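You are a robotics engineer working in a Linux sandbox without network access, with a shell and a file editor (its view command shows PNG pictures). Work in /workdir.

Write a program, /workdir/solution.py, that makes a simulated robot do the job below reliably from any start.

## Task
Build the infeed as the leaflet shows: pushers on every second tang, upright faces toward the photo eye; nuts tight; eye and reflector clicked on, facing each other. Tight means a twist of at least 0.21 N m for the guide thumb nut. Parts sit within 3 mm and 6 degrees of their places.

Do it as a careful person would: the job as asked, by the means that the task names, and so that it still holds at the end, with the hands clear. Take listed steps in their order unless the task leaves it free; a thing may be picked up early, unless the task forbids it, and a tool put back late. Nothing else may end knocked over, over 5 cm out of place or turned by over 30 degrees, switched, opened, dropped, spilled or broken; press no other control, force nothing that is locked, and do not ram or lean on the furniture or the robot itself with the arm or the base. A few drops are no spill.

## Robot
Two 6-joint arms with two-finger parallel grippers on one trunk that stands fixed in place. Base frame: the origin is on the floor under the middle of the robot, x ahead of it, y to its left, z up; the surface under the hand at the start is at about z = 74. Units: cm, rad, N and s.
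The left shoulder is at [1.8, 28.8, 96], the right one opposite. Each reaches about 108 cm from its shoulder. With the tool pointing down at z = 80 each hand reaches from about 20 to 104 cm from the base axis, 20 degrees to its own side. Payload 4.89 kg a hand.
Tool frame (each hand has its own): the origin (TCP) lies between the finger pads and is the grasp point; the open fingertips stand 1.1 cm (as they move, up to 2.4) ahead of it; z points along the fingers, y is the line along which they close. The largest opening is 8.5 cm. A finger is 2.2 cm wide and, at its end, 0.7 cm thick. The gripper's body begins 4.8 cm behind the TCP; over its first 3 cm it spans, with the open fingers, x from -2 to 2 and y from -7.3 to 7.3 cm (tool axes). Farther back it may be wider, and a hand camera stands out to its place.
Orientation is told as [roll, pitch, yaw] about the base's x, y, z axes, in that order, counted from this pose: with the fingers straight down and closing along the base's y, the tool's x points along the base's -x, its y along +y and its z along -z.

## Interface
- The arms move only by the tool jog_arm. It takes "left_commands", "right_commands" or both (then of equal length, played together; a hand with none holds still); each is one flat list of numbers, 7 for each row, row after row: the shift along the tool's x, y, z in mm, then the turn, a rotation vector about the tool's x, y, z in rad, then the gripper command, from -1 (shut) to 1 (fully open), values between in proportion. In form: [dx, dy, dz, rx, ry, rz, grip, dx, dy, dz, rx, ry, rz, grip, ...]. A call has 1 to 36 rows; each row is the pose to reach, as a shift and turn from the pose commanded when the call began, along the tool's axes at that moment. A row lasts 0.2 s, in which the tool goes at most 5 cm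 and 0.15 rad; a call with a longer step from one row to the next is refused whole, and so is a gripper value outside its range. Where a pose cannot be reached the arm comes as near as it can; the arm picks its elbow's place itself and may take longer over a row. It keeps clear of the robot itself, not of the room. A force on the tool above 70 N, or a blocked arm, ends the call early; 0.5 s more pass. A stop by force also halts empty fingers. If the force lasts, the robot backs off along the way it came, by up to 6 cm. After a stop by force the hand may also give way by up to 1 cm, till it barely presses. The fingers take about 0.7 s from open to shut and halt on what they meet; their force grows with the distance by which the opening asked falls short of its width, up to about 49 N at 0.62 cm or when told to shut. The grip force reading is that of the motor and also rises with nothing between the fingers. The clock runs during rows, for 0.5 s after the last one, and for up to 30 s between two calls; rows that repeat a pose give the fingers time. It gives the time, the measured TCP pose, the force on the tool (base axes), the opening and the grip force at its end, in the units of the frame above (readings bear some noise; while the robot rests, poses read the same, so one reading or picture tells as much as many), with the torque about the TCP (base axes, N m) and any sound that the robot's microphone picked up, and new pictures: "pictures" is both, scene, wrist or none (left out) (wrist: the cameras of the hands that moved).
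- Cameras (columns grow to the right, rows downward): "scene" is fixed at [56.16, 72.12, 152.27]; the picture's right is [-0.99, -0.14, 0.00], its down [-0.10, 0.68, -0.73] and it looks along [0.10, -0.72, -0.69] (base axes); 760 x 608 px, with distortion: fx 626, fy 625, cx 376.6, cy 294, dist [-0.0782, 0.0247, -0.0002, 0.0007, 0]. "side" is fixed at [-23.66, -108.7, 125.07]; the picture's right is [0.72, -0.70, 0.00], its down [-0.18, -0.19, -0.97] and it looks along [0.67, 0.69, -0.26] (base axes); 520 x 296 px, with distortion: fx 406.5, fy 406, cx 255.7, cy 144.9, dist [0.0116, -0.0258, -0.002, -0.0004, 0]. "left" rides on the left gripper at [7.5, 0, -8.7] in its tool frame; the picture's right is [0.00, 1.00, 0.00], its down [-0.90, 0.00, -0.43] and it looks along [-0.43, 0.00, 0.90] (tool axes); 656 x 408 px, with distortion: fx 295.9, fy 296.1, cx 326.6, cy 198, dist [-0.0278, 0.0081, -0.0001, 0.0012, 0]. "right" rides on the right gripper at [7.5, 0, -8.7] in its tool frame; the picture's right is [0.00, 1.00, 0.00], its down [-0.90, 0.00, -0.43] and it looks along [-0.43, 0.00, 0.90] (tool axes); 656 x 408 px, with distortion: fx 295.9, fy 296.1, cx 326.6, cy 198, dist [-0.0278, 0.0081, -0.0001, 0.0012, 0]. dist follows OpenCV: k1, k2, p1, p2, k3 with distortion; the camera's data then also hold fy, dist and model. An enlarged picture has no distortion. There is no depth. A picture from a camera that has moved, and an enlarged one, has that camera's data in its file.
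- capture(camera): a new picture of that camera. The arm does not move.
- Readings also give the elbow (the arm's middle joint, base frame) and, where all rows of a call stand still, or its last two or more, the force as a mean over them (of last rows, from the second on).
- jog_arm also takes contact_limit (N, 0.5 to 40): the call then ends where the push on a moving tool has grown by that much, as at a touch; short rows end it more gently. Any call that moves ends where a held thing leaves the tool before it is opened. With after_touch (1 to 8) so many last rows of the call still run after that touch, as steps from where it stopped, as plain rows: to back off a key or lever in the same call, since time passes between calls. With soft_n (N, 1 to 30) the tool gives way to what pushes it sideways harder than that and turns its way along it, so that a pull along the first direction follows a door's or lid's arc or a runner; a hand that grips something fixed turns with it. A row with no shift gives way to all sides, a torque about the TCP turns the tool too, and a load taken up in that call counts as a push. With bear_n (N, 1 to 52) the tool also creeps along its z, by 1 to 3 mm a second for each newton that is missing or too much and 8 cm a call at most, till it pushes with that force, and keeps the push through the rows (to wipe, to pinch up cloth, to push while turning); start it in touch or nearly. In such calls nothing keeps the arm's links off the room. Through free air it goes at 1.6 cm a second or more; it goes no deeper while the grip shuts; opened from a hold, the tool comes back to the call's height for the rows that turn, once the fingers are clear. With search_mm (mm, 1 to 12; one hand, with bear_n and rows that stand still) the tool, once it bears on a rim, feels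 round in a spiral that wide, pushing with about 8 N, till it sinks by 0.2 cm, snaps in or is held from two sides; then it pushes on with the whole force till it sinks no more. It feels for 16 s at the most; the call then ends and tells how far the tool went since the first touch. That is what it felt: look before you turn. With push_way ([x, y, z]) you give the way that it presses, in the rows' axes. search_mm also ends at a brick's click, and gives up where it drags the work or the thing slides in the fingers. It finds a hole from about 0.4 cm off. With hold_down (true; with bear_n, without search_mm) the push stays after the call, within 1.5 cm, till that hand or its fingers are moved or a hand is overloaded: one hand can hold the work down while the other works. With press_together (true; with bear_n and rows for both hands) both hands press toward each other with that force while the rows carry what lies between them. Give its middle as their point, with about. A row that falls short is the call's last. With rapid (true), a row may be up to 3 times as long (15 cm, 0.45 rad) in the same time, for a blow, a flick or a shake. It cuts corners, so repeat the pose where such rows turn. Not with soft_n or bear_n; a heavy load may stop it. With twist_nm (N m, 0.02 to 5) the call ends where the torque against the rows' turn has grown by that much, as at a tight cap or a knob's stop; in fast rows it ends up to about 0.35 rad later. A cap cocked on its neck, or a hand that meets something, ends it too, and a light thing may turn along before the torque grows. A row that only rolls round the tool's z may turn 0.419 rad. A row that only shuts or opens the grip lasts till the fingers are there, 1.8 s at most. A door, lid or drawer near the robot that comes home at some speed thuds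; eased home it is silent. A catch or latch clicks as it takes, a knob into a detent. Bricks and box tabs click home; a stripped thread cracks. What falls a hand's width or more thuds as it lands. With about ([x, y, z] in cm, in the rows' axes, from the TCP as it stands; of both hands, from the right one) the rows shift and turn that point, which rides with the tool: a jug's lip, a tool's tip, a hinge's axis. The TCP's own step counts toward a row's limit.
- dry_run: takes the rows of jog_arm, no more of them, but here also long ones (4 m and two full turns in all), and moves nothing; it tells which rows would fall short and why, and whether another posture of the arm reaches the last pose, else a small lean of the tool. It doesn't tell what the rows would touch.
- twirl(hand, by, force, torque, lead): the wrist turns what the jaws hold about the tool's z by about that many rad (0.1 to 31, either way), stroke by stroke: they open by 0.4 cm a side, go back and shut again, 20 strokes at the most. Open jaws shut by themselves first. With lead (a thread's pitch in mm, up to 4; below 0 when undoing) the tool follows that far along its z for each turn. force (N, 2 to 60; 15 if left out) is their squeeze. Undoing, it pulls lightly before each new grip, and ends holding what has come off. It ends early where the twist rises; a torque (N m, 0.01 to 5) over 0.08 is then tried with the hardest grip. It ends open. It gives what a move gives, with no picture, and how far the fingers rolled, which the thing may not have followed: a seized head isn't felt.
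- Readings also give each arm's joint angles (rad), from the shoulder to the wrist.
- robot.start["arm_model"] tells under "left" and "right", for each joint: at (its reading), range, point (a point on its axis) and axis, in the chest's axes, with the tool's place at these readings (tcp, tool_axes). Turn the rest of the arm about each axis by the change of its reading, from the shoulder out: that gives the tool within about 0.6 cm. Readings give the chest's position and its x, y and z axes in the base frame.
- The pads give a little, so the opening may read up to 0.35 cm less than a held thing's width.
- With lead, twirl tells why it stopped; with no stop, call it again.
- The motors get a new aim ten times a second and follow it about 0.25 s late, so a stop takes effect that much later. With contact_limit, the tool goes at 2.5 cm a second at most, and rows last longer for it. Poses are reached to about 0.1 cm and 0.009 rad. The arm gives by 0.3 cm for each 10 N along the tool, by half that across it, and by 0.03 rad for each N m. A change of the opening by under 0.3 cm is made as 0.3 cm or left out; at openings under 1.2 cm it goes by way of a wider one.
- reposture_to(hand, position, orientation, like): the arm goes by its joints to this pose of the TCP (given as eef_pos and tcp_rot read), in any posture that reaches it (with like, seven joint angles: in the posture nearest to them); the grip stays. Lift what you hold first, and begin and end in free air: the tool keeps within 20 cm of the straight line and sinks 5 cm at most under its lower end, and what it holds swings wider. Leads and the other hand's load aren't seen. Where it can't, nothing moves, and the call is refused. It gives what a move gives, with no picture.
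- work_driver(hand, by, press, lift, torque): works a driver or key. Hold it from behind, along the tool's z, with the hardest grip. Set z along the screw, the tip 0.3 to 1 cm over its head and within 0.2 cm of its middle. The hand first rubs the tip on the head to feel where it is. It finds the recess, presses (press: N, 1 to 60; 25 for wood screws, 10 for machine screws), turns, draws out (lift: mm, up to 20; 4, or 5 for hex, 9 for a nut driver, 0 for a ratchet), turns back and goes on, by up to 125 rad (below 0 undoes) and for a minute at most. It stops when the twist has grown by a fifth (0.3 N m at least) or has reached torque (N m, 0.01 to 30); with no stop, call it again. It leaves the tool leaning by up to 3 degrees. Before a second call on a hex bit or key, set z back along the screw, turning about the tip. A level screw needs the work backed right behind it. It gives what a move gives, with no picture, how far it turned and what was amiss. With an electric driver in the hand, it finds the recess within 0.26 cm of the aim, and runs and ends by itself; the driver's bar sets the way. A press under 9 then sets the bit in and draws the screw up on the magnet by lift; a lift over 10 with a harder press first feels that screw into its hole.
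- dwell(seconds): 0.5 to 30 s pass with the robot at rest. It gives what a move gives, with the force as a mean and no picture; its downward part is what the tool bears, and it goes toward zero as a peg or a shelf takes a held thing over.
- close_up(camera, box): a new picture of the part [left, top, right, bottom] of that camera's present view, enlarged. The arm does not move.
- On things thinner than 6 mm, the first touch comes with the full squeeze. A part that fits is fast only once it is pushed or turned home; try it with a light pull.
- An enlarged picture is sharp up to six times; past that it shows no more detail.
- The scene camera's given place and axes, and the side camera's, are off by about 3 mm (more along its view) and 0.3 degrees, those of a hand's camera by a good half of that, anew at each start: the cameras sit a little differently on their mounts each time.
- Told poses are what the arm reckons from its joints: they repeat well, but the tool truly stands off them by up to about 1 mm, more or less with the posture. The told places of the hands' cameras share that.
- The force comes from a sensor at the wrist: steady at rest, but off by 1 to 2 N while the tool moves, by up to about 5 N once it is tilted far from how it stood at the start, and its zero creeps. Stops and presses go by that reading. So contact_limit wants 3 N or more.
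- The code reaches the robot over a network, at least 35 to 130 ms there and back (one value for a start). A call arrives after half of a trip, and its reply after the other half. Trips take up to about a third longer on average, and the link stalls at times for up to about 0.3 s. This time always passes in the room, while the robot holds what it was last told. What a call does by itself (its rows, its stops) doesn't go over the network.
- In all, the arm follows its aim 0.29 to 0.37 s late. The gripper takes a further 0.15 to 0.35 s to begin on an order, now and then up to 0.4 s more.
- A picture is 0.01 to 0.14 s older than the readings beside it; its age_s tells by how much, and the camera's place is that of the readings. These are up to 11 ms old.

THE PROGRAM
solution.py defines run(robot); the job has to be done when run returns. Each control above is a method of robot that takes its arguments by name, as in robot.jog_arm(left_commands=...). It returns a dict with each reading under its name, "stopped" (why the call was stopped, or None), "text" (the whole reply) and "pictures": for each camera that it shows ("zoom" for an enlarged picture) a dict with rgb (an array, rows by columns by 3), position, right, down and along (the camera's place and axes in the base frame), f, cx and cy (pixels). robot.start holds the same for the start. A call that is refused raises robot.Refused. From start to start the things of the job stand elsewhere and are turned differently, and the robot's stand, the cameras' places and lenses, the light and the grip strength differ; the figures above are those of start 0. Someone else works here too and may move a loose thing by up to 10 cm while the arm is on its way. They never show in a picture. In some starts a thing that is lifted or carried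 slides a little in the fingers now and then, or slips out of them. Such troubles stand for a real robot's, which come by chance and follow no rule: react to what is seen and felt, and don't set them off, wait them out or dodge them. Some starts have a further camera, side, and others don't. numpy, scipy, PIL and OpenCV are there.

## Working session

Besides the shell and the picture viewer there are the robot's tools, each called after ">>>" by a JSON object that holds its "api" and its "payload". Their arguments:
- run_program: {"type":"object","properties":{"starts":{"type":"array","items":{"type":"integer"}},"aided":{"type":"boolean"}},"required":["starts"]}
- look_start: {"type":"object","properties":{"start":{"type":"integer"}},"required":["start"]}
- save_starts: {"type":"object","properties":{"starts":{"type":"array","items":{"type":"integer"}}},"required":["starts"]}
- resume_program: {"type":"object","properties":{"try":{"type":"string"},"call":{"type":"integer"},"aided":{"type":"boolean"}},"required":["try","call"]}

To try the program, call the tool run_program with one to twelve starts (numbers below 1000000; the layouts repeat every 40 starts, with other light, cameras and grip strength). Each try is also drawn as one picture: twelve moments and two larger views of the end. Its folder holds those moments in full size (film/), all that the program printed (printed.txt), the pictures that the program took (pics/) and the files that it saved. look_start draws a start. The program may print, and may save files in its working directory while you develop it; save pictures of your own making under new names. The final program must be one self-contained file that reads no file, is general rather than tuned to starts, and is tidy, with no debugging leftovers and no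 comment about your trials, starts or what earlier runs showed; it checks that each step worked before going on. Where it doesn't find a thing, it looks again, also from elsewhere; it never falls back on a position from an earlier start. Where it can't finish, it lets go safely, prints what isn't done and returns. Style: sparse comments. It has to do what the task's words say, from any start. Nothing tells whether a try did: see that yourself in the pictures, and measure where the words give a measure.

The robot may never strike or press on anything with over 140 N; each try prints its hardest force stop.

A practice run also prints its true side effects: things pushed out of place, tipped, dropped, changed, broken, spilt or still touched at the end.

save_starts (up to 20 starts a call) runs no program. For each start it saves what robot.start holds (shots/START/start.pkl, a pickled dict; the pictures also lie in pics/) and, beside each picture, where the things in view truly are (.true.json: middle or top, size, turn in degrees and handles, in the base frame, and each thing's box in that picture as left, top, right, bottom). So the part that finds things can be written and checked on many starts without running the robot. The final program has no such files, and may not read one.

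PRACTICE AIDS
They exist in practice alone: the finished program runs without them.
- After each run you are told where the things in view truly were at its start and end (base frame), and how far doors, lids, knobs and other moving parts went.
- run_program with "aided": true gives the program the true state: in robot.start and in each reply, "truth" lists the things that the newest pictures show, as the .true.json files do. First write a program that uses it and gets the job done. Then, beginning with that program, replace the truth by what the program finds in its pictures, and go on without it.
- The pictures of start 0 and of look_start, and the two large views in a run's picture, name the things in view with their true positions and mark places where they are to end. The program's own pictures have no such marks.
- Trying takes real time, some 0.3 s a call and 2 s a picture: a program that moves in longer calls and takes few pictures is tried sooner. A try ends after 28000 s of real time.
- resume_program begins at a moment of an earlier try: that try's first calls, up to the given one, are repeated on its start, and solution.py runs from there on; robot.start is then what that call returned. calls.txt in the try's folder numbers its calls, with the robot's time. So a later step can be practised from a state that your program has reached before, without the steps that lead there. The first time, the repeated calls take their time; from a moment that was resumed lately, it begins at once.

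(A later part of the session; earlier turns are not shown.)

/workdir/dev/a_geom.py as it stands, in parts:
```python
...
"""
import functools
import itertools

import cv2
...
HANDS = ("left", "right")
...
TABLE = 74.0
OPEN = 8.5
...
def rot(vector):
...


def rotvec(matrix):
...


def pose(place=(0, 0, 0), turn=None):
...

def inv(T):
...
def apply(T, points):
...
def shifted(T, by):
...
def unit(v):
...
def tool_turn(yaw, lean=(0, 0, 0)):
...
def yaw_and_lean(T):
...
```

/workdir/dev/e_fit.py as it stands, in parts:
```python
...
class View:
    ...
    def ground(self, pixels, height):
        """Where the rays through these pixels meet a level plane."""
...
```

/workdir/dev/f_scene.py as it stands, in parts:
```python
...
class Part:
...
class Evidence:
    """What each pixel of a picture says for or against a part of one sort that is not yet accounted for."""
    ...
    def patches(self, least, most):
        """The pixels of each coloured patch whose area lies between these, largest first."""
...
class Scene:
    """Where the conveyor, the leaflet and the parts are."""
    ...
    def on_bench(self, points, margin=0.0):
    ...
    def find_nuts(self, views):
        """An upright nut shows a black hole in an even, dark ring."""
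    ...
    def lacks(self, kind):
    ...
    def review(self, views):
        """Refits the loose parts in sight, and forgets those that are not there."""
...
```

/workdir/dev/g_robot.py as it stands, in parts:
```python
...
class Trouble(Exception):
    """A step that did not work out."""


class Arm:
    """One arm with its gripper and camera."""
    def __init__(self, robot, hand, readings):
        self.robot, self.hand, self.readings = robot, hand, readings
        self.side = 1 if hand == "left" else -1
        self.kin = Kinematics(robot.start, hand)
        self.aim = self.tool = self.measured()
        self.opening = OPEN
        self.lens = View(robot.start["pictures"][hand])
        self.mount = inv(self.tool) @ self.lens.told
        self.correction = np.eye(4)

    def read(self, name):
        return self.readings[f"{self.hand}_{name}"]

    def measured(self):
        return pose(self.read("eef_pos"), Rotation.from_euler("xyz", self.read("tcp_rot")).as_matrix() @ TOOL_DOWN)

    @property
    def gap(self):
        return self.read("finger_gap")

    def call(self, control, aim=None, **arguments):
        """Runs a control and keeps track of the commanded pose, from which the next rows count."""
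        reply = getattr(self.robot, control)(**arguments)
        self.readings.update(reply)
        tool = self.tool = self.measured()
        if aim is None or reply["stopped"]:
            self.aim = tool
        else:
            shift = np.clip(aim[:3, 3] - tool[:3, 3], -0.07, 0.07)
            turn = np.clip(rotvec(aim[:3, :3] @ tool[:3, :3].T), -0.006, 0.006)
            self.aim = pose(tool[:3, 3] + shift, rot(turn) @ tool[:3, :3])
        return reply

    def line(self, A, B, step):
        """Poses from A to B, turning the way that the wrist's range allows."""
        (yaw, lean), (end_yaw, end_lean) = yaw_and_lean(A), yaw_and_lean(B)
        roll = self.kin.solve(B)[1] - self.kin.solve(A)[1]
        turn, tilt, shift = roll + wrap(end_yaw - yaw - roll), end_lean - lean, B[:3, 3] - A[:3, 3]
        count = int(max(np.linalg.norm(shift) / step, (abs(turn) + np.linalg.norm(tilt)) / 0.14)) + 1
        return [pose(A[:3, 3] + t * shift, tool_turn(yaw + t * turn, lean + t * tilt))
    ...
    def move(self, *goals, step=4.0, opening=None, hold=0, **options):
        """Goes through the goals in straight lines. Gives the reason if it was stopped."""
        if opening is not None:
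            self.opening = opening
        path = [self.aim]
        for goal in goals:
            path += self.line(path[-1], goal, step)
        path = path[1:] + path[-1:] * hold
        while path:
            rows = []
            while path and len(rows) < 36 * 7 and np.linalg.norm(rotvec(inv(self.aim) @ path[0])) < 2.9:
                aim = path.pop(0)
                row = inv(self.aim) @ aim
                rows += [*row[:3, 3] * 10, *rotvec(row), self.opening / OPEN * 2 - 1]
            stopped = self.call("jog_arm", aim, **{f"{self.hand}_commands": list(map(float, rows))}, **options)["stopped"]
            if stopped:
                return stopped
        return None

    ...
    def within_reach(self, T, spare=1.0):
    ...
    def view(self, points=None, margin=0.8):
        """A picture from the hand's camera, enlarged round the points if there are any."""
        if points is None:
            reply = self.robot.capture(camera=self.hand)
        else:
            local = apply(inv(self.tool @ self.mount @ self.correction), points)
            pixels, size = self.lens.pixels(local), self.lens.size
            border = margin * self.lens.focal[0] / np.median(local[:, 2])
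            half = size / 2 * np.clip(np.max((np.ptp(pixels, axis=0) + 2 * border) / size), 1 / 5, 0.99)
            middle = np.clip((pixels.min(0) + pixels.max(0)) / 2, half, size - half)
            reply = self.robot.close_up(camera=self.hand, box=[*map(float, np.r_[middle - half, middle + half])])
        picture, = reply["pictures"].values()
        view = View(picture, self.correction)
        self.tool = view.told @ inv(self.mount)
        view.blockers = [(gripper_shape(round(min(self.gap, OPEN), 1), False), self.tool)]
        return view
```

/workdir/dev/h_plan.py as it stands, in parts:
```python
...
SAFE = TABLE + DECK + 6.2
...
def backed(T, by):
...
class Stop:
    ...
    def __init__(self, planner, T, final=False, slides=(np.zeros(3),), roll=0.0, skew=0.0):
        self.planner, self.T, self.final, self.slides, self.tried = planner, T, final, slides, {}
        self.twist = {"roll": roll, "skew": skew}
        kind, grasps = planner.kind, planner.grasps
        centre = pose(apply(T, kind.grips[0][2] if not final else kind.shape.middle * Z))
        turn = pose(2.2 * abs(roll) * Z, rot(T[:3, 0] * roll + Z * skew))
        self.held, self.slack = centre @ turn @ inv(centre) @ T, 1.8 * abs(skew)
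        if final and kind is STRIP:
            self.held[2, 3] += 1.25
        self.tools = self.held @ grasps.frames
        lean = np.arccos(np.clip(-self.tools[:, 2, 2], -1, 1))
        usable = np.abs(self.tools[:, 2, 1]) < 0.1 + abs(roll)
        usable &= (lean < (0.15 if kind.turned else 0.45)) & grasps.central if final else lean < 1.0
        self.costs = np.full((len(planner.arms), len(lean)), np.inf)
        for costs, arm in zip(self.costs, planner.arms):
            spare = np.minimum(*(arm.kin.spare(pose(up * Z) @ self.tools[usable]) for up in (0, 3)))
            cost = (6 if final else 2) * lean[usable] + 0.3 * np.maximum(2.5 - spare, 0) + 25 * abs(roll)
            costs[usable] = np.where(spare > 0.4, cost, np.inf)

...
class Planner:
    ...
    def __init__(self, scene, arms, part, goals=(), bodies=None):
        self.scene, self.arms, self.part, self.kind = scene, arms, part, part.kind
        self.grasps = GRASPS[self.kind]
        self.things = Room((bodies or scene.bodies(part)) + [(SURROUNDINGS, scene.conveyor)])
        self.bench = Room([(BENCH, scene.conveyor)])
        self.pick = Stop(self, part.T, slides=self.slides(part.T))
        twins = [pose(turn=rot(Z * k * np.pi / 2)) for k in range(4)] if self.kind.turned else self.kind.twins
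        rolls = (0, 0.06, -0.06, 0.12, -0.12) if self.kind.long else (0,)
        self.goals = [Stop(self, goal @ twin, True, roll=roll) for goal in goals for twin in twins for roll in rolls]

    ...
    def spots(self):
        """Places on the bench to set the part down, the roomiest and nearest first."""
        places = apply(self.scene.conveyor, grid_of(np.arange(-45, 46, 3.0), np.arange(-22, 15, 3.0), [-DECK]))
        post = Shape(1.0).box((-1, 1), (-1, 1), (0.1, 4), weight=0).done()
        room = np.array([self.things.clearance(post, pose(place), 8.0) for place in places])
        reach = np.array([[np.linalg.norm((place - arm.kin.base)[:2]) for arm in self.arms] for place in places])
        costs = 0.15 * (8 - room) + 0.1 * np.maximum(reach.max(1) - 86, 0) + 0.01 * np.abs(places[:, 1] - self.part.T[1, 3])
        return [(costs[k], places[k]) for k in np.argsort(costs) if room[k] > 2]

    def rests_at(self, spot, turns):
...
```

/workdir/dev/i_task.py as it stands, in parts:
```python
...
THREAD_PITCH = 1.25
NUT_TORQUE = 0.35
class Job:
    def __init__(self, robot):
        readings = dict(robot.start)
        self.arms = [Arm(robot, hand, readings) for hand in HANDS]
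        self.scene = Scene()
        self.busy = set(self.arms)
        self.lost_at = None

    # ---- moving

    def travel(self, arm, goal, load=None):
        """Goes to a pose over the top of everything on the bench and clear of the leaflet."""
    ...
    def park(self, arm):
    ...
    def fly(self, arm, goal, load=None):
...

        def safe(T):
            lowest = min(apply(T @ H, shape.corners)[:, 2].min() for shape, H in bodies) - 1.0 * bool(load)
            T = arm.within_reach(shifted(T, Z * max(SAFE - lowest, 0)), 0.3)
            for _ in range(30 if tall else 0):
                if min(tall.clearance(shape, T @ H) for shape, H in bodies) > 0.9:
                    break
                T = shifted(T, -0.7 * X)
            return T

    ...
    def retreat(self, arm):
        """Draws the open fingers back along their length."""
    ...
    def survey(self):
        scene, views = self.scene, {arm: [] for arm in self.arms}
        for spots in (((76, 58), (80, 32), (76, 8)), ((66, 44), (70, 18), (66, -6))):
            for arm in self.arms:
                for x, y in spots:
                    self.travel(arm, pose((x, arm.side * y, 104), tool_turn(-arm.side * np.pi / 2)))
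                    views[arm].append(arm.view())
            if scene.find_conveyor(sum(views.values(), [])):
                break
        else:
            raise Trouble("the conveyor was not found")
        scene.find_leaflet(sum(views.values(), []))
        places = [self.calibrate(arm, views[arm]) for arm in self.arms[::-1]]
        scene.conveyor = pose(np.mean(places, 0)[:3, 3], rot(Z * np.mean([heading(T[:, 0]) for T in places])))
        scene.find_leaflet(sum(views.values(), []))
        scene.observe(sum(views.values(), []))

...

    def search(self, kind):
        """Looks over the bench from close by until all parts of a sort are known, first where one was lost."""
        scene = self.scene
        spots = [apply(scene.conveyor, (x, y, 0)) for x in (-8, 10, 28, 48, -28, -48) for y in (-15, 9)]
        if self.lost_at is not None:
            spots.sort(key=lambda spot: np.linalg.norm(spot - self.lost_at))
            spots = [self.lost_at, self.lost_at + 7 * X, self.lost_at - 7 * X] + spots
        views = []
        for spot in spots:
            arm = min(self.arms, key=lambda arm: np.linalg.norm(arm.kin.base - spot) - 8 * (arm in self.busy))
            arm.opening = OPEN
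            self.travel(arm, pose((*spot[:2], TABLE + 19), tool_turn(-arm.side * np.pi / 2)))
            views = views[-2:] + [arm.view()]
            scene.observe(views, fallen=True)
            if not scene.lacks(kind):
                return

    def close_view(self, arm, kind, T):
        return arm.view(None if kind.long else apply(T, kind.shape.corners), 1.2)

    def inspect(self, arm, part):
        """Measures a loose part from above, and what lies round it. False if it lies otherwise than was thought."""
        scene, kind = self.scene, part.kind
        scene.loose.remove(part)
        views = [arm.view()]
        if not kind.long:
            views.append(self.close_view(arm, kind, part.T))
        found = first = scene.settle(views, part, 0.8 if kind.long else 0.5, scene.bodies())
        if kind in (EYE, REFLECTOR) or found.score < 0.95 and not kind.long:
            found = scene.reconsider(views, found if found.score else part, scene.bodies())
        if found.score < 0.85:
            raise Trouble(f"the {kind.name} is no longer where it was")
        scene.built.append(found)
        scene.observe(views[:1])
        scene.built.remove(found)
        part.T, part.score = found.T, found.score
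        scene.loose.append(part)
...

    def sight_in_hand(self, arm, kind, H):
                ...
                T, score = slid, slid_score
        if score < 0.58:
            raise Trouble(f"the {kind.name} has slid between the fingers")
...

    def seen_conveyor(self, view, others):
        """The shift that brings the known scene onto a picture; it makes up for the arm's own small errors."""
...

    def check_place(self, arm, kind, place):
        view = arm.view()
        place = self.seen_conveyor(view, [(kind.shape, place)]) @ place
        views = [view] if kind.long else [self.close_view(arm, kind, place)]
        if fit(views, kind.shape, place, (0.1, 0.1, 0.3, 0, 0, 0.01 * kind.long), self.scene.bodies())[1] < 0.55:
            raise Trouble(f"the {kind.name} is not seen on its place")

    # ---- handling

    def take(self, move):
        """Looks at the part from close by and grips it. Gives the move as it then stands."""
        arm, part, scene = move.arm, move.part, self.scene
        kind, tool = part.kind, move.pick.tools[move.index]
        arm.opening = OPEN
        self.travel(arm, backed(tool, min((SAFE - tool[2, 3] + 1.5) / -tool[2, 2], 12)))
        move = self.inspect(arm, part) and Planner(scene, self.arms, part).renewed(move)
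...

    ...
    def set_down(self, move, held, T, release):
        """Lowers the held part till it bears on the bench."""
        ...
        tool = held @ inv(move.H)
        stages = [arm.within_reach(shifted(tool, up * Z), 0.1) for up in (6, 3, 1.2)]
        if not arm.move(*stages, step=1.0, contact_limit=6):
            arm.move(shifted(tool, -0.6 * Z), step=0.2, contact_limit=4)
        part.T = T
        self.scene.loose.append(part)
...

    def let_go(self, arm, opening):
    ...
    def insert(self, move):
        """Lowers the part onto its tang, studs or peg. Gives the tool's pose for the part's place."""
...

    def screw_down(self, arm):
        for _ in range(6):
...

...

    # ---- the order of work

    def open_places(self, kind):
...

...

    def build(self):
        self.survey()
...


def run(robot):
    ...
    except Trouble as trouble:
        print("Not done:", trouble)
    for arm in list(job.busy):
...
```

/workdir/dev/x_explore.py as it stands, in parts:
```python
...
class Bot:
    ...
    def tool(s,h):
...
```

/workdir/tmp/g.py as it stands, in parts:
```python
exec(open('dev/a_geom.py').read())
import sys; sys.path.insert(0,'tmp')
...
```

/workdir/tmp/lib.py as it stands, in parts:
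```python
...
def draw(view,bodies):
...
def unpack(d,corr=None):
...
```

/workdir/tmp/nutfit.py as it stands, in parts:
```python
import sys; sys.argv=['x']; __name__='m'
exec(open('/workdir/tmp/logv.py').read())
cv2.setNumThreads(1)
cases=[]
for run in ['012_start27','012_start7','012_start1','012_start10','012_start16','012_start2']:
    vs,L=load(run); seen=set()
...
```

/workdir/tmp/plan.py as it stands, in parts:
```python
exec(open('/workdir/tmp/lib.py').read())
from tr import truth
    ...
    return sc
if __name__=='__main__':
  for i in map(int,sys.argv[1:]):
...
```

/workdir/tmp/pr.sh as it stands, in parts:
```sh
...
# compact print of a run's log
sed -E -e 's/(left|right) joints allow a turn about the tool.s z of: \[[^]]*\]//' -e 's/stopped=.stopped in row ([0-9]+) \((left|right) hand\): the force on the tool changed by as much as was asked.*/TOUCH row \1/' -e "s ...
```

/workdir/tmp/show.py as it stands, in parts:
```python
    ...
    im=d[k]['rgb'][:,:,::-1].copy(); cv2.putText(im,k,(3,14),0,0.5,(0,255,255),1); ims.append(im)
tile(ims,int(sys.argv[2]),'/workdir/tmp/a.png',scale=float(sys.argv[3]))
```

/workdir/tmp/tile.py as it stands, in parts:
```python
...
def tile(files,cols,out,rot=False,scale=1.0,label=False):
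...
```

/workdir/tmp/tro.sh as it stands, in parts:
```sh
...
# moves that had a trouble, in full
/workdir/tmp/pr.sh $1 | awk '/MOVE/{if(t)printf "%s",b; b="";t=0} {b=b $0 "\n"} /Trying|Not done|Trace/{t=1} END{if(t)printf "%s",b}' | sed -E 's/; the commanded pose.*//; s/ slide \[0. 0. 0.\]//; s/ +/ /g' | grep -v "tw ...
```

```bash
cd /workdir && python - <<'E'
def sub(f,a,b,n=1):
    s=open(f).read(); assert s.count(a)>=1,(f,a); open(f,'w').write(s.replace(a,b) if n==0 else s.replace(a,b,n))
def between(f,a,b,new):
    s=open(f).read(); i=s.index(a); j=s.index(b,i) if b else len(s); open(f,'w').write(s[:i]+new+s[j:])
t='dev/i_task.py'
sub(t,"        self.lost_at = None\n","        self.lost_at = None\n        self.searches = 0\n")
sub(t,'''        def safe(T):
''','''        level = max([SAFE] + [apply(part.T, part.kind.shape.corners)[:, 2].max() + 1.5 for part in self.scene.loose])

        def safe(T):
''')
sub(t,"max(SAFE - lowest, 0)","max(level - lowest, 0)")
between(t,"    def search(self","    def close_view",'''    def nearest_arm(self, spot):
        arm = min(self.arms, key=lambda arm: np.linalg.norm(arm.kin.base - spot) - 8 * (arm in self.busy))
        arm.opening = OPEN
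        return arm

    def search(self, kind):
        """Looks over the bench until all parts of a sort are known, first where one was lost."""
        scene, tried = self.scene, []
        spots = [apply(scene.conveyor, (x, y, 0)) for x in (-8, 10, 28, 48, -28, -48) for y in (-15, 9)]
        if self.lost_at is not None:
            spots.sort(key=lambda spot: np.linalg.norm(spot - self.lost_at))
            spots = [self.lost_at + by * X for by in (0, 8, -8)] + spots
        for count, spot in enumerate(spots, self.searches):
            arm = self.nearest_arm(spot)
            self.travel(arm, pose((*spot[:2], TABLE + 19), tool_turn((-1) ** count * np.pi / 2)))
            view = arm.view()
            scene.review([view])
            scene.find_nuts([view])
            for lost in filter(scene.lacks, KIT):
                for pixels in Evidence(scene, view, lost).patches(*((12, 300) if lost.long else (0.8, 35)))[:2]:
                    place = view.ground([pixels.mean(0)], TABLE + 3)[0]
                    if scene.lacks(lost) and all(was is not lost or np.linalg.norm(place - at) > 3 for was, at in tried):
                        tried.append((lost, place))
                        ray = None if lost.long else view.ground([pixels.mean(0)] * 2, TABLE + np.c_[[0, 8]])
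                        scene.locate([view] + self.look_round(place, ray), lost, pixels)
            if not scene.lacks(kind):
                break
        self.searches += 1

    def look_round(self, place, points):
        """Pictures of a place from three sides."""
        arm, views = self.nearest_arm(place), []
        for yaw in sorted((-1.75, 0, 1.75), reverse=bool(yaw_and_lean(arm.aim)[0] > 0)):
            turn = tool_turn(yaw)
            self.travel(arm, pose((*(place + 3 * turn[:, 0])[:2], SAFE + (9 if points is None else 3)), turn))
            views.append(arm.view(points, 4))
        return views

''')
sub(t,"if found.score < 0.85:","if found.score < 0.8:")
sub(t,"        if score < 0.58:","        if score < (0.5 if kind is NUT else 0.58):")
between(t,"    def check_place","    # ---- handling",'''    def check_place(self, arm, kind, place):
        """How far above its place the part is seen."""
        view = arm.view()
        place = self.seen_conveyor(view, [(kind.shape, place)]) @ place
        views = [view] if kind.long else [self.close_view(arm, kind, place)]
        freedom = (0.1, 0.1, 1.0 if kind is NUT else 0.3, 0, 0, 0.01 * kind.long)
        T, score, _ = fit(views, kind.shape, place, freedom, self.scene.bodies())
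        if score < 0.55:
            raise Trouble(f"the {kind.name} is not seen on its place")
        return T[2, 3] - place[2, 3]

''')
sub(t,"min((SAFE - tool[2, 3] + 1.5) / -tool[2, 2], 12)","np.clip((SAFE - tool[2, 3] + 1.5) / -tool[2, 2], 7, 12)")
between(t,"    def screw_down","    # ---- the order of work",'''    def twirl_tight(self, arm, seat):
        """Twirls a nut down its stud, keeping the fingers level with its head. Tells whether it came tight."""
        for height in (0.55, 0.25, 0.1, 0.1, 0.1, 0.1):
            stopped = arm.call("twirl", hand=arm.hand, by=31, force=20, torque=NUT_TORQUE, lead=THREAD_PITCH)["stopped"] or ""
            arm.opening = arm.gap
            slipped_at = re.search(r"at about ([\\d.]+) N m", stopped)
            if "torque asked" in stopped or slipped_at and float(slipped_at[1]) > 0.8 * NUT_TORQUE:
                return True
            arm.move(pose(seat[:3, 3] + height * Z, arm.aim[:3, :3]), step=0.5, contact_limit=8)
        return False

    def screw_down(self, move, seat):
        arm = move.arm
        for _ in range(3):
            tight = self.twirl_tight(arm, seat)
            self.let_go(arm, move.release)
            self.fly(arm, backed(seat, 7.5))
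            height = self.check_place(arm, NUT, move.place.T)
            if tight and height < 0.35:
                return
            arm.move(shifted(seat, max(height - 0.2, 0) * Z), step=1.0, contact_limit=8)
        self.retreat(arm)
        raise Stuck("a thumb nut does not come tight on the guide")

    def click_on(self, arm, kind):
        for force in (48, 52, 52):
            arm.move(hold=15, bear_n=force, push_way=list(map(float, -arm.tool[2, :3])))
            if arm.snapped:
                return
        raise Trouble(f"the {kind.name} did not click on")

    def build_in(self, move):
        arm, part, kind = move.arm, move.part, move.part.kind
        arm.snapped = False
        seat = self.insert(move)
        if kind is NUT:
            self.screw_down(move, seat)
        else:
            if kind in (EYE, REFLECTOR):
                self.click_on(arm, kind)
            self.let_go(arm, move.release)
            self.check_place(arm, kind, move.place.T)
        part.T = move.place.T
        self.scene.built.append(part)

    def recover(self, move):
        """Puts the part back where it lay if it is still held, and frees the hand."""
        arm, held = move.arm, shifted(move.pick.held, move.slide)
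        arm.move(hold=3)
        if arm.holds and move.H is not None:
            with contextlib.suppress(Trouble):
                if np.linalg.norm((arm.tool @ move.H - held)[:3, 3]) > 3.5:
                    self.fly(arm, held @ move.grasp, (move.part.kind.shape, move.H))
                self.set_down(move, held, shifted(move.pick.T, move.slide), move.opening)
            if arm.holds:
                arm.move(shifted(arm.aim, (TABLE + 1 - arm.aim[2, 3]) * Z), step=0.5, contact_limit=5)
        self.lost_at = arm.tool[:3, 3]
        if not arm.opening or arm.tool[2, 3] < SAFE:
            self.let_go(arm, max(arm.opening, min(arm.gap + 0.6, OPEN)))

    def carry_out(self, move):
        try:
            taken = self.take(move)
            if taken:
                move = taken
                self.bring(move)
                if move.place.final:
                    self.build_in(move)
                else:
                    self.set_down(move, move.place.held, move.place.T, move.release)
        except Trouble as trouble:
            print("Trying again:", trouble)
            self.recover(move)
            self.search(move.part.kind)

''')
sub(t,'''        stages = [arm.within_reach(shifted(tool, up * Z), 0.1) for up in (6, 3, 1.2)]
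        if not arm.move(*stages, step=1.0, contact_limit=6):
            arm.move(shifted(tool, -0.6 * Z), step=0.2, contact_limit=4)
''','''        stages = [arm.within_reach(shifted(tool, up * Z), 0.1) for up in (6, 3, 1.2) if tool[2, 3] + up < arm.aim[2, 3]]
        if not arm.move(*stages, step=1.0, contact_limit=6):
            arm.move(shifted(tool, -0.6 * Z), step=0.2, contact_limit=4)
        if not arm.holds:
            raise Trouble(f"the {part.kind.name} has slipped out")
''')
between(t,"    def build(self)",None,'''    def fit_all(self, kind):
        scene, idle = self.scene, 0
        for _ in range(5 * KIT[kind] + 12):
            if not self.open_places(kind):
                return
            move = self.next_move(kind)
            idle = 0 if move else idle + 1
            if idle > 3:
                break
            try:
                if move:
                    self.carry_out(move)
                    continue
                for part in [part for part in scene.loose if part.kind is kind]:
                    scene.loose.remove(part)
                    self.lost_at = part.middle
                self.search(kind)
            except Trouble as trouble:
                print("Trying again:", trouble)
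        if self.open_places(kind):
            raise Stuck(f"a {kind.name} " + ("was not found" if scene.lacks(kind) else "could not be brought to its place"))

    def build(self):
        self.survey()
        for kind in filter(self.scene.lacks, KIT):
            self.search(kind)
        for kind in KIT:
            self.fit_all(kind)


def run(robot):
    job = Job(robot)
    try:
        job.build()
    except (Trouble, Stuck) as reason:
        left = {kind: count - sum(part.kind is kind for part in job.scene.built) for kind, count in KIT.items()}
        print(f"Not done: {reason}. Still to fit:", ", ".join(f"{count} x {kind.name}" for kind, count in left.items() if count))
    for arm in list(job.busy):
        with contextlib.suppress(Trouble):
            job.park(arm)
''')
sub('dev/a_geom.py',"import functools\nimport itertools\n","import contextlib\nimport functools\nimport itertools\nimport re\n")
g='dev/g_robot.py'
sub(g,'''    """A step that did not work out."""
''','''    """A step that did not work out and may be tried again."""


class Stuck(Exception):
    """The job cannot be finished."""
''')
sub(g,"        self.opening = OPEN\n","        self.opening, self.snapped = OPEN, False\n")
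sub(g,'''    def call(self, control, aim=None, **arguments):
        """Runs a control and keeps track of the commanded pose, from which the next rows count."""
        reply = getattr(self.robot, control)(**arguments)
        self.readings.update(reply)
''','''    @property
    def holds(self):
        return not self.opening and self.gap > 0.1

    def ask(self, control, **arguments):
        try:
            return getattr(self.robot, control)(**arguments)
        except self.robot.Refused as refusal:
            raise Trouble(f"{control} was refused: {refusal}") from None

    def call(self, control, aim=None, **arguments):
        """Runs a control and keeps track of the commanded pose, from which the next rows count."""
        reply = self.ask(control, **arguments)
        self.readings.update(reply)
        self.snapped |= "snap" in reply["text"]
''')
sub(g,"self.robot.capture(camera=self.hand)",'self.ask("capture", camera=self.hand)')
sub(g,"self.robot.close_up(camera=self.hand,",'self.ask("close_up", camera=self.hand,')
h='dev/h_plan.py'
sub(h,'''        usable = np.abs(self.tools[:, 2, 1]) < 0.1 + abs(roll)
        usable &= (lean < (0.15 if kind.turned else 0.45)) & grasps.central if final else lean < 1.0
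''','''        slant = np.maximum(np.abs(self.tools[:, 2, 1]) - abs(roll), 0)
        usable = (lean < (0.15 if kind.turned else 0.45)) & grasps.central & (slant < 0.1) if final else lean < 1.0
''')
sub(h,"+ 25 * abs(roll)","+ 25 * abs(roll) + 4 * slant[usable]")
sub(h,'''        costs = 0.15 * (8 - room) + 0.1 * np.maximum(reach.max(1) - 86, 0) + 0.01 * np.abs(places[:, 1] - self.part.T[1, 3])
''','''        costs = 0.15 * (8 - room) + 0.1 * np.maximum(reach.max(1) - 86, 0) + 0.01 * np.abs(places[:, 1] - self.part.T[1, 3])
        costs += sum(0.25 * ~self.scene.on_bench(places, margin) for margin in (6, 9, 12))
''')
E
cat > dev/z_debug.py <<'E'


# ================= dev-only hooks
import pickle, time, os, sys
cv2.setNumThreads(1)
np.set_printoptions(precision=2, suppress=True, linewidth=200)
_out = open('log.txt', 'w'); _print = print; _pk = open('log.pkl', 'wb')
def print(*a):
    _print(*a, file=_out, flush=True)
    if str(a[0]).startswith(('Trying', 'Not done', 'real')): _print(*[str(b)[:130].replace('stopped in row', 'row').split('; the comm')[0] for b in a])
LOG = {"views": 0, "n": 0}
def dump(*a): pickle.dump(a, _pk); _pk.flush()
def _name(s): return next((k.name for k in KIT if k.shape is s), 'conveyor' if s is CONVEYOR else 'leaflet')
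_view = Arm.view
def view(self, *a, **k):
    v = _view(self, *a, **k); LOG['n'] += 1; v.id = LOG['views']; LOG['views'] += 1; v.gap = round(min(self.gap, OPEN), 1); v.hand = self.hand
    d = dict(v.__dict__); d['rgb'] = cv2.imencode('.png', d['rgb'].astype(np.uint8))[1]; d['blockers'] = [(v.gap, T) for _, T in v.blockers]
    dump('view', d); return v
Arm.view = view
_call = Arm.call
def call(self, control, aim=None, **k):
    r = _call(self, control, aim, **k); LOG['n'] += 1
    extra = [l for l in r['text'].split('\n') if not l.startswith(('left_', 'right_', 'time_s', 'chest')) and l.strip() and 'joints allow' not in l]
    opts = {a: b for a, b in k.items() if not a.endswith('commands')}
    if r['stopped'] or control != 'jog_arm' or 'bear_n' in k or extra:
        print(f"   #{LOG['n']} {control} {opts} tcp {self.tool[:3, 3]} F {np.array(self.read('force'))} gap {self.gap} stopped={r['stopped']!r} {' | '.join(extra)[:420]}")
    return r
Arm.call = call
_grip = Arm.grip
def grip(self, o):
    _grip(self, o); print(f"   #{LOG['n']} grip {o:.1f} -> gap {self.gap} {self.read('finger_force')} F {np.array(self.read('force'))}")
Arm.grip = grip
_fit = fit
def fit(views, shape, T, freedom, others=(), frame=None):
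    r = _fit(views, shape, T, freedom, others, frame)
    who = sys._getframe(1).f_code.co_name
    if who == 'settle': who = sys._getframe(2).f_code.co_name
    if who not in ('observe', 'review', 'locate', 'reconsider', '<listcomp>', 'calibrate') and not who.startswith('find_'):
        F = pose(apply(T, shape.middle)) if frame is None else frame
        D = inv(F) @ r[0] @ inv(T) @ F
        print(f"     fit {who} {_name(shape)} v{[v.id for v in views]} d{D[:3, 3]} r{np.degrees(rotvec(D)).round(1)} s{r[1]:.2f} n{r[2]}")
        dump('fit', (who, _name(shape), [v.id for v in views], T, r[0], r[1], frame, [(_name(s), U) for s, U in others]))
    return r
def _scene(s):
    P = lambda ps: [(p.kind.name, p.T, p.score) for p in ps]
    return dict(conveyor=s.conveyor, leaflet=s.leaflet, bench=s.bench, loose=P(s.loose), built=P(s.built))
def _state(job):
    return dict(_scene(job.scene), corr=[a.correction for a in job.arms], mount=[a.mount for a in job.arms], aim=[a.aim for a in job.arms], opening=[a.opening for a in job.arms], busy=[a in job.busy for a in job.arms])
_locate = Scene.locate
def locate(self, views, kind, pixels):
    before = list(self.loose); st = _scene(self); t = time.process_time()
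    _locate(self, views, kind, pixels)
    new = [p for p in self.loose if p not in before]
    dump('locate', ([v.id for v in views], kind.name, pixels, st, [p.T for p in new]))
    print(f"   #{LOG['n']} LOCATE {kind.name} v{[v.id for v in views]} {time.process_time() - t:.0f}s", *[f"{p.middle} down {-p.T[2, :3]} s{p.score:.2f}" for p in new])
Scene.locate = locate
_search = Job.search
def search(self, kind):
    dump('state', LOG['n'], _state(self)); print(f"   #{LOG['n']} SEARCH {kind.name} from view {LOG['views']}"); _search(self, kind)
Job.search = search
_next = Job.next_move
def next_move(self, kind):
    dump('state', LOG['n'], _state(self)); t = time.process_time(); m = _next(self, kind)
    if not m: print(f"#{LOG['n']} NOPLAN {kind.name} {time.process_time() - t:.0f}s", *[f"{p.middle} down {-p.T[2, :3]}" for p in self.scene.loose if p.kind is kind])
    return m
Job.next_move = next_move
_carry = Job.carry_out
def carry_out(self, m):
    lean = lambda T: int(round(np.degrees(np.arccos(min(-T[2, 2], 1)))))
    print(f"#{LOG['n']} t{time.time() - LOG['t0']:.0f} MOVE {m.part.kind.name} {m.arm.hand} {m.part.middle} s{m.part.score:.2f} -> {m.place.T[:3, 3]} {'final' if m.place.final else 'staging'} w{m.width} open{m.opening:.1f} lean {lean(m.pick.tools[m.index])},{lean(m.place.tools[m.index])} slide {m.slide} cost {m.cost:.1f}")
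    return _carry(self, m)
Job.carry_out = carry_out
_run = run
def run(robot):
    LOG['t0'] = time.time()
    try:
        _run(robot)
    finally:
        import resource
        print('real time', round(time.time() - LOG['t0']), 'cpu', round(time.process_time()), 'MB', resource.getrusage(0).ru_maxrss // 1024)
_recover = Job.recover
def recover(self, move):
    print(f"   #{LOG['n']} RECOVER tcp {move.arm.tool[:3, 3]} conveyor {self.scene.conveyor[:3, 3]}")
    return _recover(self, move)
Job.recover = recover
E
cat > dev/y_inject.py <<'E'


# ================= dev-only: drops parts on purpose to practise finding them
_bring = Job.bring
_rng = np.random.default_rng(int(time.time()) + os.getpid())
LOG['drops'] = {}
def bring(self, move):
    _bring(self, move)
    kind, arm = move.part.kind, move.arm
    done = sum(p.kind is kind for p in self.scene.built)
    key = (kind, done, move.place.final)
    if key not in LOG['drops'] and (move.place.final or kind in (EYE, REFLECTOR)):
        LOG['drops'][key] = 1
        if move.place.final:
            back = unit((move.pick.T - move.place.T)[:3, 3] * [1, 1, 0]) * _rng.uniform(0, 9)
            goal = pose(arm.aim[:3, 3] + back, rot(Z * _rng.normal(0, 0.25)) @ arm.aim[:3, :3])
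            self.fly(arm, goal, (kind.shape, move.H))
        arm.grip(arm.gap + 0.6); arm.opening = 0
        raise Trouble(f"INJECTED {kind.name}")
Job.bring = bring
def screw_down(self, move, seat):
    move.arm.call("twirl", hand=move.arm.hand, by=4, force=20, torque=NUT_TORQUE, lead=THREAD_PITCH)
    self.let_go(move.arm, move.release)
    move.place.T = shifted(move.place.T, 0.8 * Z)
Job.screw_down = screw_down
_fit_all = Job.fit_all
def fit_all(self, kind):
    try: _fit_all(self, kind)
    except Stuck as e: print('Not done', e)
Job.fit_all = fit_all
_p2 = print
def print(*a):
    if 'INJECTED' in str(a): _print(*a, file=_out, flush=True)
    else: _p2(*a)
E
cat > tmp/mk.sh <<'E'
#!/bin/bash
cd /workdir; cat dev/[a-i]_*.py dev/z_debug.py $1 > solution.py; cd tmp; python -c "exec(open('../solution.py').read())"
E
cat > tmp/logv.py <<'E'
exec(open('/workdir/tmp/lib.py').read())
SH={k.name:k.shape for k in KIT}; SH['conveyor']=CONVEYOR; SH['leaflet']=LEAFLET; KN={k.name:k for k in KIT}
class Views:
    def __init__(s): s.d=[]; s.corr={}
    def __len__(s): return len(s.d)
    def __getitem__(s,i):
        d=dict(s.d[i]); d['rgb']=cv2.imdecode(d['rgb'],1); return unpack(d,s.corr.get(d['hand']))
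def load(run):
    f=open(f'/workdir/runs/{run}/log.pkl','rb'); vs=Views(); L={'fits':[],'states':{},'locates':[]}
    while True:
        try: r=pickle.load(f)
        except Exception: break
        if isinstance(r,dict): vs.d=r['views']; L.update(r)
        elif r[0]=='view': vs.d.append(r[1])
        elif r[0]=='fit': L['fits'].append(r[1])
        elif r[0]=='locate': L['locates'].append(r[1])
        else: L['states'][r[1]]=r[2]
    if L['states']: vs.corr=dict(zip(HANDS,next(iter(L['states'].values()))['corr']))
    return vs,L
def scene_of(st):
    s=Scene(); s.conveyor,s.leaflet,s.bench=st['conveyor'],st['leaflet'],st['bench']
    s.loose=[Part(KN[n],T,c) for n,T,c in st['loose']]; s.built=[Part(KN[n],T,c) for n,T,c in st['built']]; return s
class Fake:
    Refused=KeyError
    def __init__(s,run): s.start=pickle.load(open(f"/workdir/shots/{int(run.split('start')[1])%40}/start.pkl",'rb'))
def job_of(run,st):
    j=Job(Fake(run)); j.scene=scene_of(st); return j
if __name__=='__main__':
    vs,L=load(sys.argv[1]); ims=[]
    cols=int(sys.argv[2]); scale=float(sys.argv[3])
    for a in sys.argv[4:]:
        raw=a.endswith('r'); i=int(a.rstrip('r'))
        fs={}
        for f in L['fits']:
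            if i in f[2] and (f[1] not in fs or f[5]>fs[f[1]][5]+0.04): fs[f[1]]=f
        bodies=[(SH[n],f[4]) for n,f in fs.items()]+[(SH[l[1]],T) for l in L['locates'] if i in l[0] for T in l[4]]
        im=draw(vs[i],[] if raw else bodies)
        cv2.putText(im,str(i),(3,18),0,0.6,(0,255,255),2); ims.append(im)
    tile(ims,cols,'/workdir/tmp/a.png',scale=scale)
E
tmp/mk.sh; ls shots/0; cat > tmp/t2.py <<'E'
import sys; sys.argv=['x']; __name__='m'
exec(open('/workdir/tmp/logv.py').read())
vs,L=load('012_start10'); sc=scene_of(L['states'][263]); sc.loose=[p for p in sc.loose if p.kind is not NUT]
views=[vs[i] for i in (101,103,104)]
t=time.time(); e=Evidence(sc,views[0],NUT); ps=e.patches(0.8,35); print(time.time()-t,[(len(p),p.mean(0)) for p in ps])
t=time.time(); sc.locate(views,NUT,ps[0]); print(time.time()-t,[(p.middle,-p.T[2,:3],p.score) for p in sc.loose if p.kind is NUT])
j=job_of('012_start10',L['states'][263]); j.scene=sc
t=time.time(); m=j.next_move(NUT); print(time.time()-t, m and (m.arm.hand,m.place.T[:3,3],-m.place.T[2,:3],m.cost,m.pick.tools[m.index][:3,2],m.place.tools[m.index][:3,2]))
E
python tmp/t2.py
```

```text
pics
start.pkl
0.28571224212646484 [(488, array([234.31,  67.31]))]
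3.206428050994873 [(array([ 97.55, -16.85,  75.2 ]), array([ 0.96, -0.  , -0.27]), np.float64(0.8297067960923004))]
2.697747230529785 ('right', array([66.41, -1.34, 74.76]), array([ 0.96, -0.  , -0.27]), np.float64(8.178892220187166), array([ 0.05,  0.39, -0.92]), array([ 0.4 ,  0.  , -0.92]))
```

```bash
cd /workdir && python tmp/det.py 13 16 25 27 9 6 2>&1 | cut -c1-200; tmp/mk.sh dev/y_inject.py
```

```text
start 13  leaflet [95.59 14.36] -85.1
 times 0.5 6.3 bench [87. 92. 93.] eye0.88 her0.95 her1.03 her1.08 tor1.01 her1.09 rip1.09 rip0.98 ide1.05 ide0.93 nut1.04 nut1.01 nut1.02 nut1.06
start 16  leaflet [104.2    5.97] -100.0
 times 0.5 5.6 bench [91. 92. 82.] eye1.00 her1.10 her1.13 her1.13 her1.16 tor1.04 rip1.16 rip1.12 ide0.93 ide1.02 nut1.13 nut1.14 nut1.10 nut1.14
start 25  leaflet [113.8    1.92] -88.0
 times 0.5 6.4 bench [71. 74. 72.] eye1.01 her1.10 her1.08 her0.98 tor1.10 her0.98 rip1.03 rip1.04 ide1.02 ide0.87 nut1.07 nut1.01 nut1.05 nut0.89
start 27  leaflet [105.68  23.7 ] -89.8
 times 0.7 7.3 bench [97. 93. 85.] eye0.97 her1.01 her1.11 her1.04 her0.99 tor1.02 rip1.00 rip1.11 ide1.07 ide0.91 nut1.12 nut0.92 nut1.07 nut1.11
start 9  leaflet [107.37   0.83] -95.1
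 times 0.4 6.0 bench [84. 89. 90.] eye1.04 her1.04 her0.96 her1.03 her1.07 tor0.98 rip1.04 rip1.00 ide1.03 ide0.82 nut1.09 nut1.03 nut1.04 nut1.05
start 6  leaflet [99.41 21.54] -80.6
 times 0.5 6.0 bench [79. 89. 90.] eye1.00 her1.03 her1.03 her1.12 her1.05 tor1.04 rip1.09 rip1.05 ide0.89 ide0.88 nut1.04 nut1.03 nut1.06 nut1.05
```

```bash
cd /workdir && tail -5 solution.py && wc -l solution.py && ls runs | tail -5
```

```text
Job.fit_all = fit_all
_p2 = print
def print(*a):
    if 'INJECTED' in str(a): _print(*a, file=_out, flush=True)
    else: _p2(*a)
1868 solution.py
012_start27
012_start7
012_start8
012_start9
013_start0
```

>>> {"api": "run_program", "payload": {"starts": [40,42,45,53]}}

```text
start 40: the program ran to its end; ended at 4815 s after 2304 calls; force stops 0; side effects: infeed nut on the floor; picture: runs/014_start40/film.png
truly, at the start (base frame, cm): chain pusher middle [62.6, -3.7, 76.3], turned 34.0 degrees; chain pusher middle [57.1, 7.7, 76.3], turned 16.0 degrees; chain pusher middle [61.2, -15.4, 76.3], turned 132.0 degrees; chain pusher middle [58.4, -9.0, 76.3], turned 151.0 degrees; wear strip middle [70.2, 20.1, 74.6], turned -11.0 degrees; side guide middle [73.1, -23.5, 75.0], turned 166.0 degrees; wear strip middle [77.7, 31.3, 74.6], turned 173.0 degrees; side guide middle [65.4, -31.5, 75.0], turned -1.0 degrees; guide thumb nut middle [62.5, 1.8, 75.6], turned -24.0 degrees; guide thumb nut middle [91.3, -33.7, 75.6], turned 9.0 degrees; guide thumb nut middle [56.1, -38.4, 75.6], turned 169.0 degrees; guide thumb nut middle [54.0, -22.1, 75.6], turned 52.0 degrees; photo eye middle [73.0, -52.1, 75.2], turned -130.0 degrees; reflector middle [77.5, -41.4, 75.1], turned 175.0 degrees
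truly, at the end (base frame, cm): 
ust be a list of 7 to 252 entries
Trying again: jog_arm was refused: row 1 steps farther than a row can; nothing moved
Trying again: jog_arm was refused: commands must be a list of 7 to 252 entries
Trying again: jog_arm was refused: row 1 steps farther than a row can; nothing moved
Trying again: jog_arm was refused: commands must be a list of 7 to 252 entries
Trying again: jog_arm was refused: row 1 steps farther than a row can; nothing moved
Trying again: jog_arm was refused: commands must be a list of 7 to 252 entries
Trying again: jog_arm was refused: row 1 steps farther than a row can; nothing moved
Trying again: jog_arm was refused: commands must be a list of 7 to 252 entries
Trying again: jog_arm was refused: row 1 steps farther than a row can; nothing moved
Trying again: jog_arm was refused: commands must be a list of 7 to 252 entries
Trying again: jog_arm was refused: row 1 steps farther than a row can; nothing moved
Trying again: jog_arm was refused: commands must be a list of 7 to 252 entries
Trying again: jog_arm was refused: row 1 steps farther than a row can; nothing moved
Trying again: jog_arm was refused: commands must be a list of 7 to 252 entries
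Trying again: jog_arm was refused: row 1 steps farther than a row can; nothing moved
Trying again: jog_arm was refused: commands must be a list of 7 to 252 entries
Trying again: jog_arm was refused: row 1 steps farther than a row can; nothing moved
Trying again: jog_arm was refused: commands must be a list of 7 to 252 entries
Trying again: jog_arm was refused: row 1 steps farther than a row can; nothing moved
Trying again: jog_arm was refused: commands must be a list of 7 to 252 entries
Trying again: jog_arm was refused: row 1 steps farther than a row can; nothing moved
Trying again: jog_arm was refused: commands must be a list of 7 to 252 entries
Trying again: jog_arm was refused: row 1 steps farther than a row can; nothing moved
Trying again: jog_arm was refused: commands must be a list of 7 to 252 entries
Trying again: jog_arm was refused: row 1 steps farther than a row can; nothing moved
Trying again: jog_arm was refused: commands must be a list of 7 to 252 entries
Trying again: jog_arm was refused: row 1 steps farther than a row can; nothing moved
Trying again: jog_arm was refused: commands must be a list of 7 to 252 entries
Trying again: jog_arm was refused: row 1 steps farther than a row can; nothing moved
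Not done a reflector could not be brought to its place
real time 3767 cpu 770 MB 519

start 42: the program ran to its end; ended at 3990 s after 1746 calls; force stops 0; side effects: infeed nut on the floor; picture: runs/014_start42/film.png
truly, at the start (base frame, cm): chain pusher middle [66.9, 13.3, 76.3], turned -14.0 degrees; chain pusher middle [61.4, 8.6, 76.3], turned -1.0 degrees; chain pusher middle [68.0, 4.3, 76.3], turned 73.0 degrees; chain pusher middle [62.9, -1.8, 76.3], turned -100.0 degrees; wear strip middle [83.7, 25.6, 74.6], turned -179.0 degrees; side guide middle [73.6, -14.9, 75.0], turned -4.0 degrees; wear strip middle [77.2, 41.0, 74.6], turned -153.0 degrees; side guide middle [70.9, -24.6, 75.0], turned -10.0 degrees; guide thumb nut middle [69.5, -32.0, 75.6], turned 153.0 degrees; guide thumb nut middle [67.2, 19.7, 75.6], turned -9.0 degrees; guide thumb nut middle [74.8, -5.4, 75.6], turned 90.0 degrees; guide thumb nut middle [73.6, 4.8, 75.6], turned 27.0 degrees; photo eye middle [98.2, -29.3, 75.2], turned -160.0 degrees; reflector middle [87.2, -34.3, 75.1], turned 169.0 degrees
truly, at the end (base frame, cm): chain pusher middle [84.0, -4.7, 80.5], turned -90.0 degrees; chain pusher middle [84.0, 2.8, 80.5], turned -93.0 degrees; chain pusher middle [84.0, 10.5, 80.5], turned -92.0 degrees; chain pusher middle [60.7, 7.5, 74.8], turned 141.0 degrees; wear strip middle [96.3, 11.3, 74.6], turned -103.0 degrees; side guide middle [87.3, 6.7, 79.5], turned 90.0 degrees; wear strip middle [80.5, 6.6, 79.1], turned 90.0 degrees; side guide middle [80.7, 6.7, 80.7], turned -90.0 degrees; guide thumb nut middle [80.5, -1.8, 82.4], turned -77.0 degrees; guide thumb nut middle [73.4, 32.8, 1.6], turned -92.0 degrees; guide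 thumb nut middle [80.5, 15.2, 82.4], turned -139.0 degrees; guide thumb nut middle [78.2, 11.8, 81.3], turned 30.0 degrees; photo eye middle [88.2, -9.5, 81.6], turned -91.0 degrees; reflector middle [74.9, -9.3, 75.3], turned -173.0 degrees
Trying again: the left arm was stopped on its way: row 4 (left hand): the held thing left the tool
Not done a pusher could not be brought to its place
Not done a wear strip could not be brought to its place
Trying again: the side guide does not go onto its place
Trying again: the side guide does not go onto its place
Not done a thumb nut was not found
Trying again: the photo eye did not come up freely
Trying again: the photo eye did not come up freely
Trying again: the photo eye did not come up freely
Trying again: the photo eye did not come up freely
Not done a photo eye could not be brought to its place
Trying again: the photo eye did not come up freely
Trying again: the photo eye did not come up freely
Trying again: the photo eye did not come up freely
Trying again: the photo eye did not come up freely
Trying again: the photo eye did not come up freely
Trying again: the photo eye did not come up freely
Trying again: the photo eye did not come up freely
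Trying again: the photo eye did not come up freely
Trying again: the photo eye did not come up freely
Trying again: the photo eye did not come up freely
Trying again: the photo eye did not come up freely
Trying again: the photo eye did not come up freely
Trying again: the photo eye did not come up freely
Trying again: the photo eye did not come up freely
Not done a reflector was not found
real time 3521 cpu 1000 MB 455

start 45: the program ran to its end; ended at 8448 s after 3728 calls; force stops 0; side effects: infeed nut on the floor; infeed eye on the floor; picture: runs/014_start45/film.png
truly, at the start (base frame, cm): chain pusher middle [65.8, -0.6, 76.3], turned 158.0 degrees; chain pusher middle [80.3, 9.0, 76.3], turned -93.0 degrees; chain pusher middle [69.7, -5.6, 76.3], turned -78.0 degrees; chain pusher middle [68.0, -28.9, 76.3], turned -42.0 degrees; wear strip middle [70.4, 17.6, 74.6], turned 1.0 degrees; side guide middle [70.8, -36.7, 75.0], turned -8.0 degrees; wear strip middle [71.0, 26.2, 74.6], turned -6.0 degrees; side guide middle [73.9, -56.0, 75.0], turned -170.0 degrees; guide thumb nut middle [62.3, -18.3, 75.6], turned -124.0 degrees; guide thumb nut middle [90.6, -16.2, 75.6], turned -155.0 degrees; guide thumb nut middle [60.0, -24.9, 75.6], turned 81.0 degrees; guide thumb nut middle [57.8, 3.9, 75.6], turned 49.0 degrees; photo eye middle [75.6, -28.9, 75.2], turned 25.0 degrees; reflector middle [89.5, -28.6, 75.1], turned 15.0 degrees
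truly, at the end (base frame, cm): chain pusher middle [79.0, -4.5, 80.5], turned -91.0 degrees; chain pusher middle [78.9, 3.1, 80.5], turned -90.0 degrees; chain pusher middle [80.4, -18.8, 79.3], turned -129.0 degrees; chain pusher middle [79.0, -12.1, 80.5], turned -89.0 degrees; wear strip middle [82.5, -8.3, 80.0], turned -90.0 degrees; side guide middle [75.6, -8.3, 80.7], turned -90.0 degrees; wear strip middle [75.5, -8.3, 79.1], turned 90.0 degrees; side guide middle [82.6, -7.0, 82.1], turned 97.0 degrees; guide thumb nut middle [62.7, -19.0, 75.6], turned -122.0 degrees; guide thumb nut middle [90.8, -16.5, 75.6], turned -153.0 degrees; guide thumb nut middle [59.1, -23.2, 75.2], turned 89.0 degrees; guide thumb nut middle [34.5, -19.7, 1.2], turned 88.0 degrees; photo eye middle [52.1, 15.5, 1.2], turned -139.0 degrees; reflector middle [75.2, -24.5, 81.5], turned -90.0 degrees
 guide does not go onto its place
Trying again: the side guide does not go onto its place
Trying again: the side guide does not go onto its place
Trying again: the side guide is no longer where it was
Trying again: the side guide is no longer where it was
Trying again: the side guide is no longer where it was
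Trying again: the side guide is no longer where it was
Trying again: the side guide is no longer where it was
Trying again: the side guide is no longer where it was
Not done a side guide was not found
Trying again: the thumb nut met something over its place
Trying again: the thumb nut met something over its place
Trying again: the thumb nut met something over its place
Trying again: the thumb nut met something over its place
Trying again: the thumb nut met something over its place
Trying again: the thumb nut met something over its place
Trying again: the thumb nut met something over its place
Trying again: the thumb nut met something over its place
Trying again: the thumb nut met something over its place
Trying again: the thumb nut met something over its place
Trying again: the thumb nut met something over its place
Trying again: the thumb nut met something over its place
Trying again: the thumb nut met something over its place
Trying again: the thumb nut met something over its place
Trying again: the thumb nut met something over its place
Trying again: the thumb nut met something over its place
Trying again: the thumb nut met something over its place
Trying again: the thumb nut met something over its place
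Trying again: the thumb nut met something over its place
Trying again: the thumb nut met something over its place
Trying again: the thumb nut met something over its place
Trying again: the thumb nut met something over its place
Trying again: the thumb nut met something over its place
Trying again: the thumb nut met something over its place
Trying again: the thumb nut met something over its place
Trying again: the thumb nut met something over its place
Trying again: the thumb nut met something over its place
Trying again: the thumb nut met something over its place
Trying again: the thumb nut met something over its place
Trying again: the thumb nut met something over its place
Trying again: the thumb nut met something over its place
Not done a thumb nut could not be brought to its place
Not done a photo eye was not found
Trying again: the left arm was stopped on its way: row 13 (left hand): the held thing left the tool
real time 7257 cpu 1797 MB 841

start 53: the program ran to its end; ended at 3491 s after 1593 calls; force stops 0; side effects: none; picture: runs/014_start53/film.png
truly, at the start (base frame, cm): chain pusher middle [62.8, 21.6, 76.3], turned -28.0 degrees; chain pusher middle [59.0, 7.8, 76.3], turned 104.0 degrees; chain pusher middle [53.4, -2.4, 76.3], turned 16.0 degrees; chain pusher middle [78.9, -25.3, 76.3], turned 4.0 degrees; wear strip middle [62.4, 28.7, 74.6], turned 0.0 degrees; side guide middle [95.8, -24.5, 75.0], turned 176.0 degrees; wear strip middle [76.7, 44.1, 74.6], turned -1.0 degrees; side guide middle [57.9, -37.8, 75.0], turned 84.0 degrees; guide thumb nut middle [72.8, -17.7, 75.6], turned -107.0 degrees; guide thumb nut middle [64.6, 9.0, 75.6], turned 146.0 degrees; guide thumb nut middle [62.5, -2.2, 75.6], turned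 -178.0 degrees; guide thumb nut middle [58.9, 13.5, 75.6], turned -111.0 degrees; photo eye middle [59.8, -8.8, 75.2], turned 102.0 degrees; reflector middle [64.0, -15.6, 75.1], turned 85.0 degrees
truly, at the end (base frame, cm): chain pusher middle [74.0, 18.1, 80.5], turned -90.0 degrees; chain pusher middle [74.0, -4.7, 80.5], turned -91.0 degrees; chain pusher middle [74.0, 2.9, 80.5], turned -90.0 degrees; chain pusher middle [74.0, 10.5, 80.5], turned -90.0 degrees; wear strip middle [70.5, 6.7, 79.1], turned -90.0 degrees; side guide middle [77.3, 6.7, 79.5], turned 90.0 degrees; wear strip middle [85.2, 10.1, 75.1], turned -85.0 degrees; side guide middle [62.8, 9.1, 75.5], turned -74.0 degrees; guide thumb nut middle [77.5, 15.2, 82.4], turned 102.0 degrees; guide thumb nut middle [74.5, -8.7, 79.5], turned -90.0 degrees; guide thumb nut middle [70.5, -1.8, 82.4], turned 132.0 degrees; guide thumb nut middle [77.5, -1.8, 82.4], turned -93.0 degrees; photo eye middle [78.2, -9.5, 81.5], turned -90.0 degrees; reflector middle [70.2, -9.5, 81.5], turned -90.0 degrees
Not done a wear strip could not be brought to its place
Trying again: the side guide is not seen on its place
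Not done a side guide was not found
Trying again: the thumb nut is not between the fingers
Trying again: the fingers met something on the way to the thumb nut
Trying again: the thumb nut is not between the fingers
Trying again: the fingers met something on the way to the thumb nut
Trying again: the fingers met something on the way to the thumb nut
Trying again: the fingers met something on the way to the thumb nut
Trying again: the fingers met something on the way to the thumb nut
Trying again: the fingers met something on the way to the thumb nut
Trying again: the fingers met something on the way to the thumb nut
Trying again: the fingers met something on the way to the thumb nut
Trying again: the fingers met something on the way to the thumb nut
Trying again: the fingers met something on the way to the thumb nut
Trying again: the fingers met something on the way to the thumb nut
Trying again: the fingers met something on the way to the thumb nut
Trying again: the fingers met something on the way to the thumb nut
Trying again: the fingers met something on the way to the thumb nut
Trying again: the fingers met something on the way to the thumb nut
Trying again: the fingers met something on the way to the thumb nut
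Trying again: the fingers met something on the way to the thumb nut
Trying again: the fingers met something on the way to the thumb nut
Not done a thumb nut could not be brought to its place
real time 2660 cpu 519 MB 519
```

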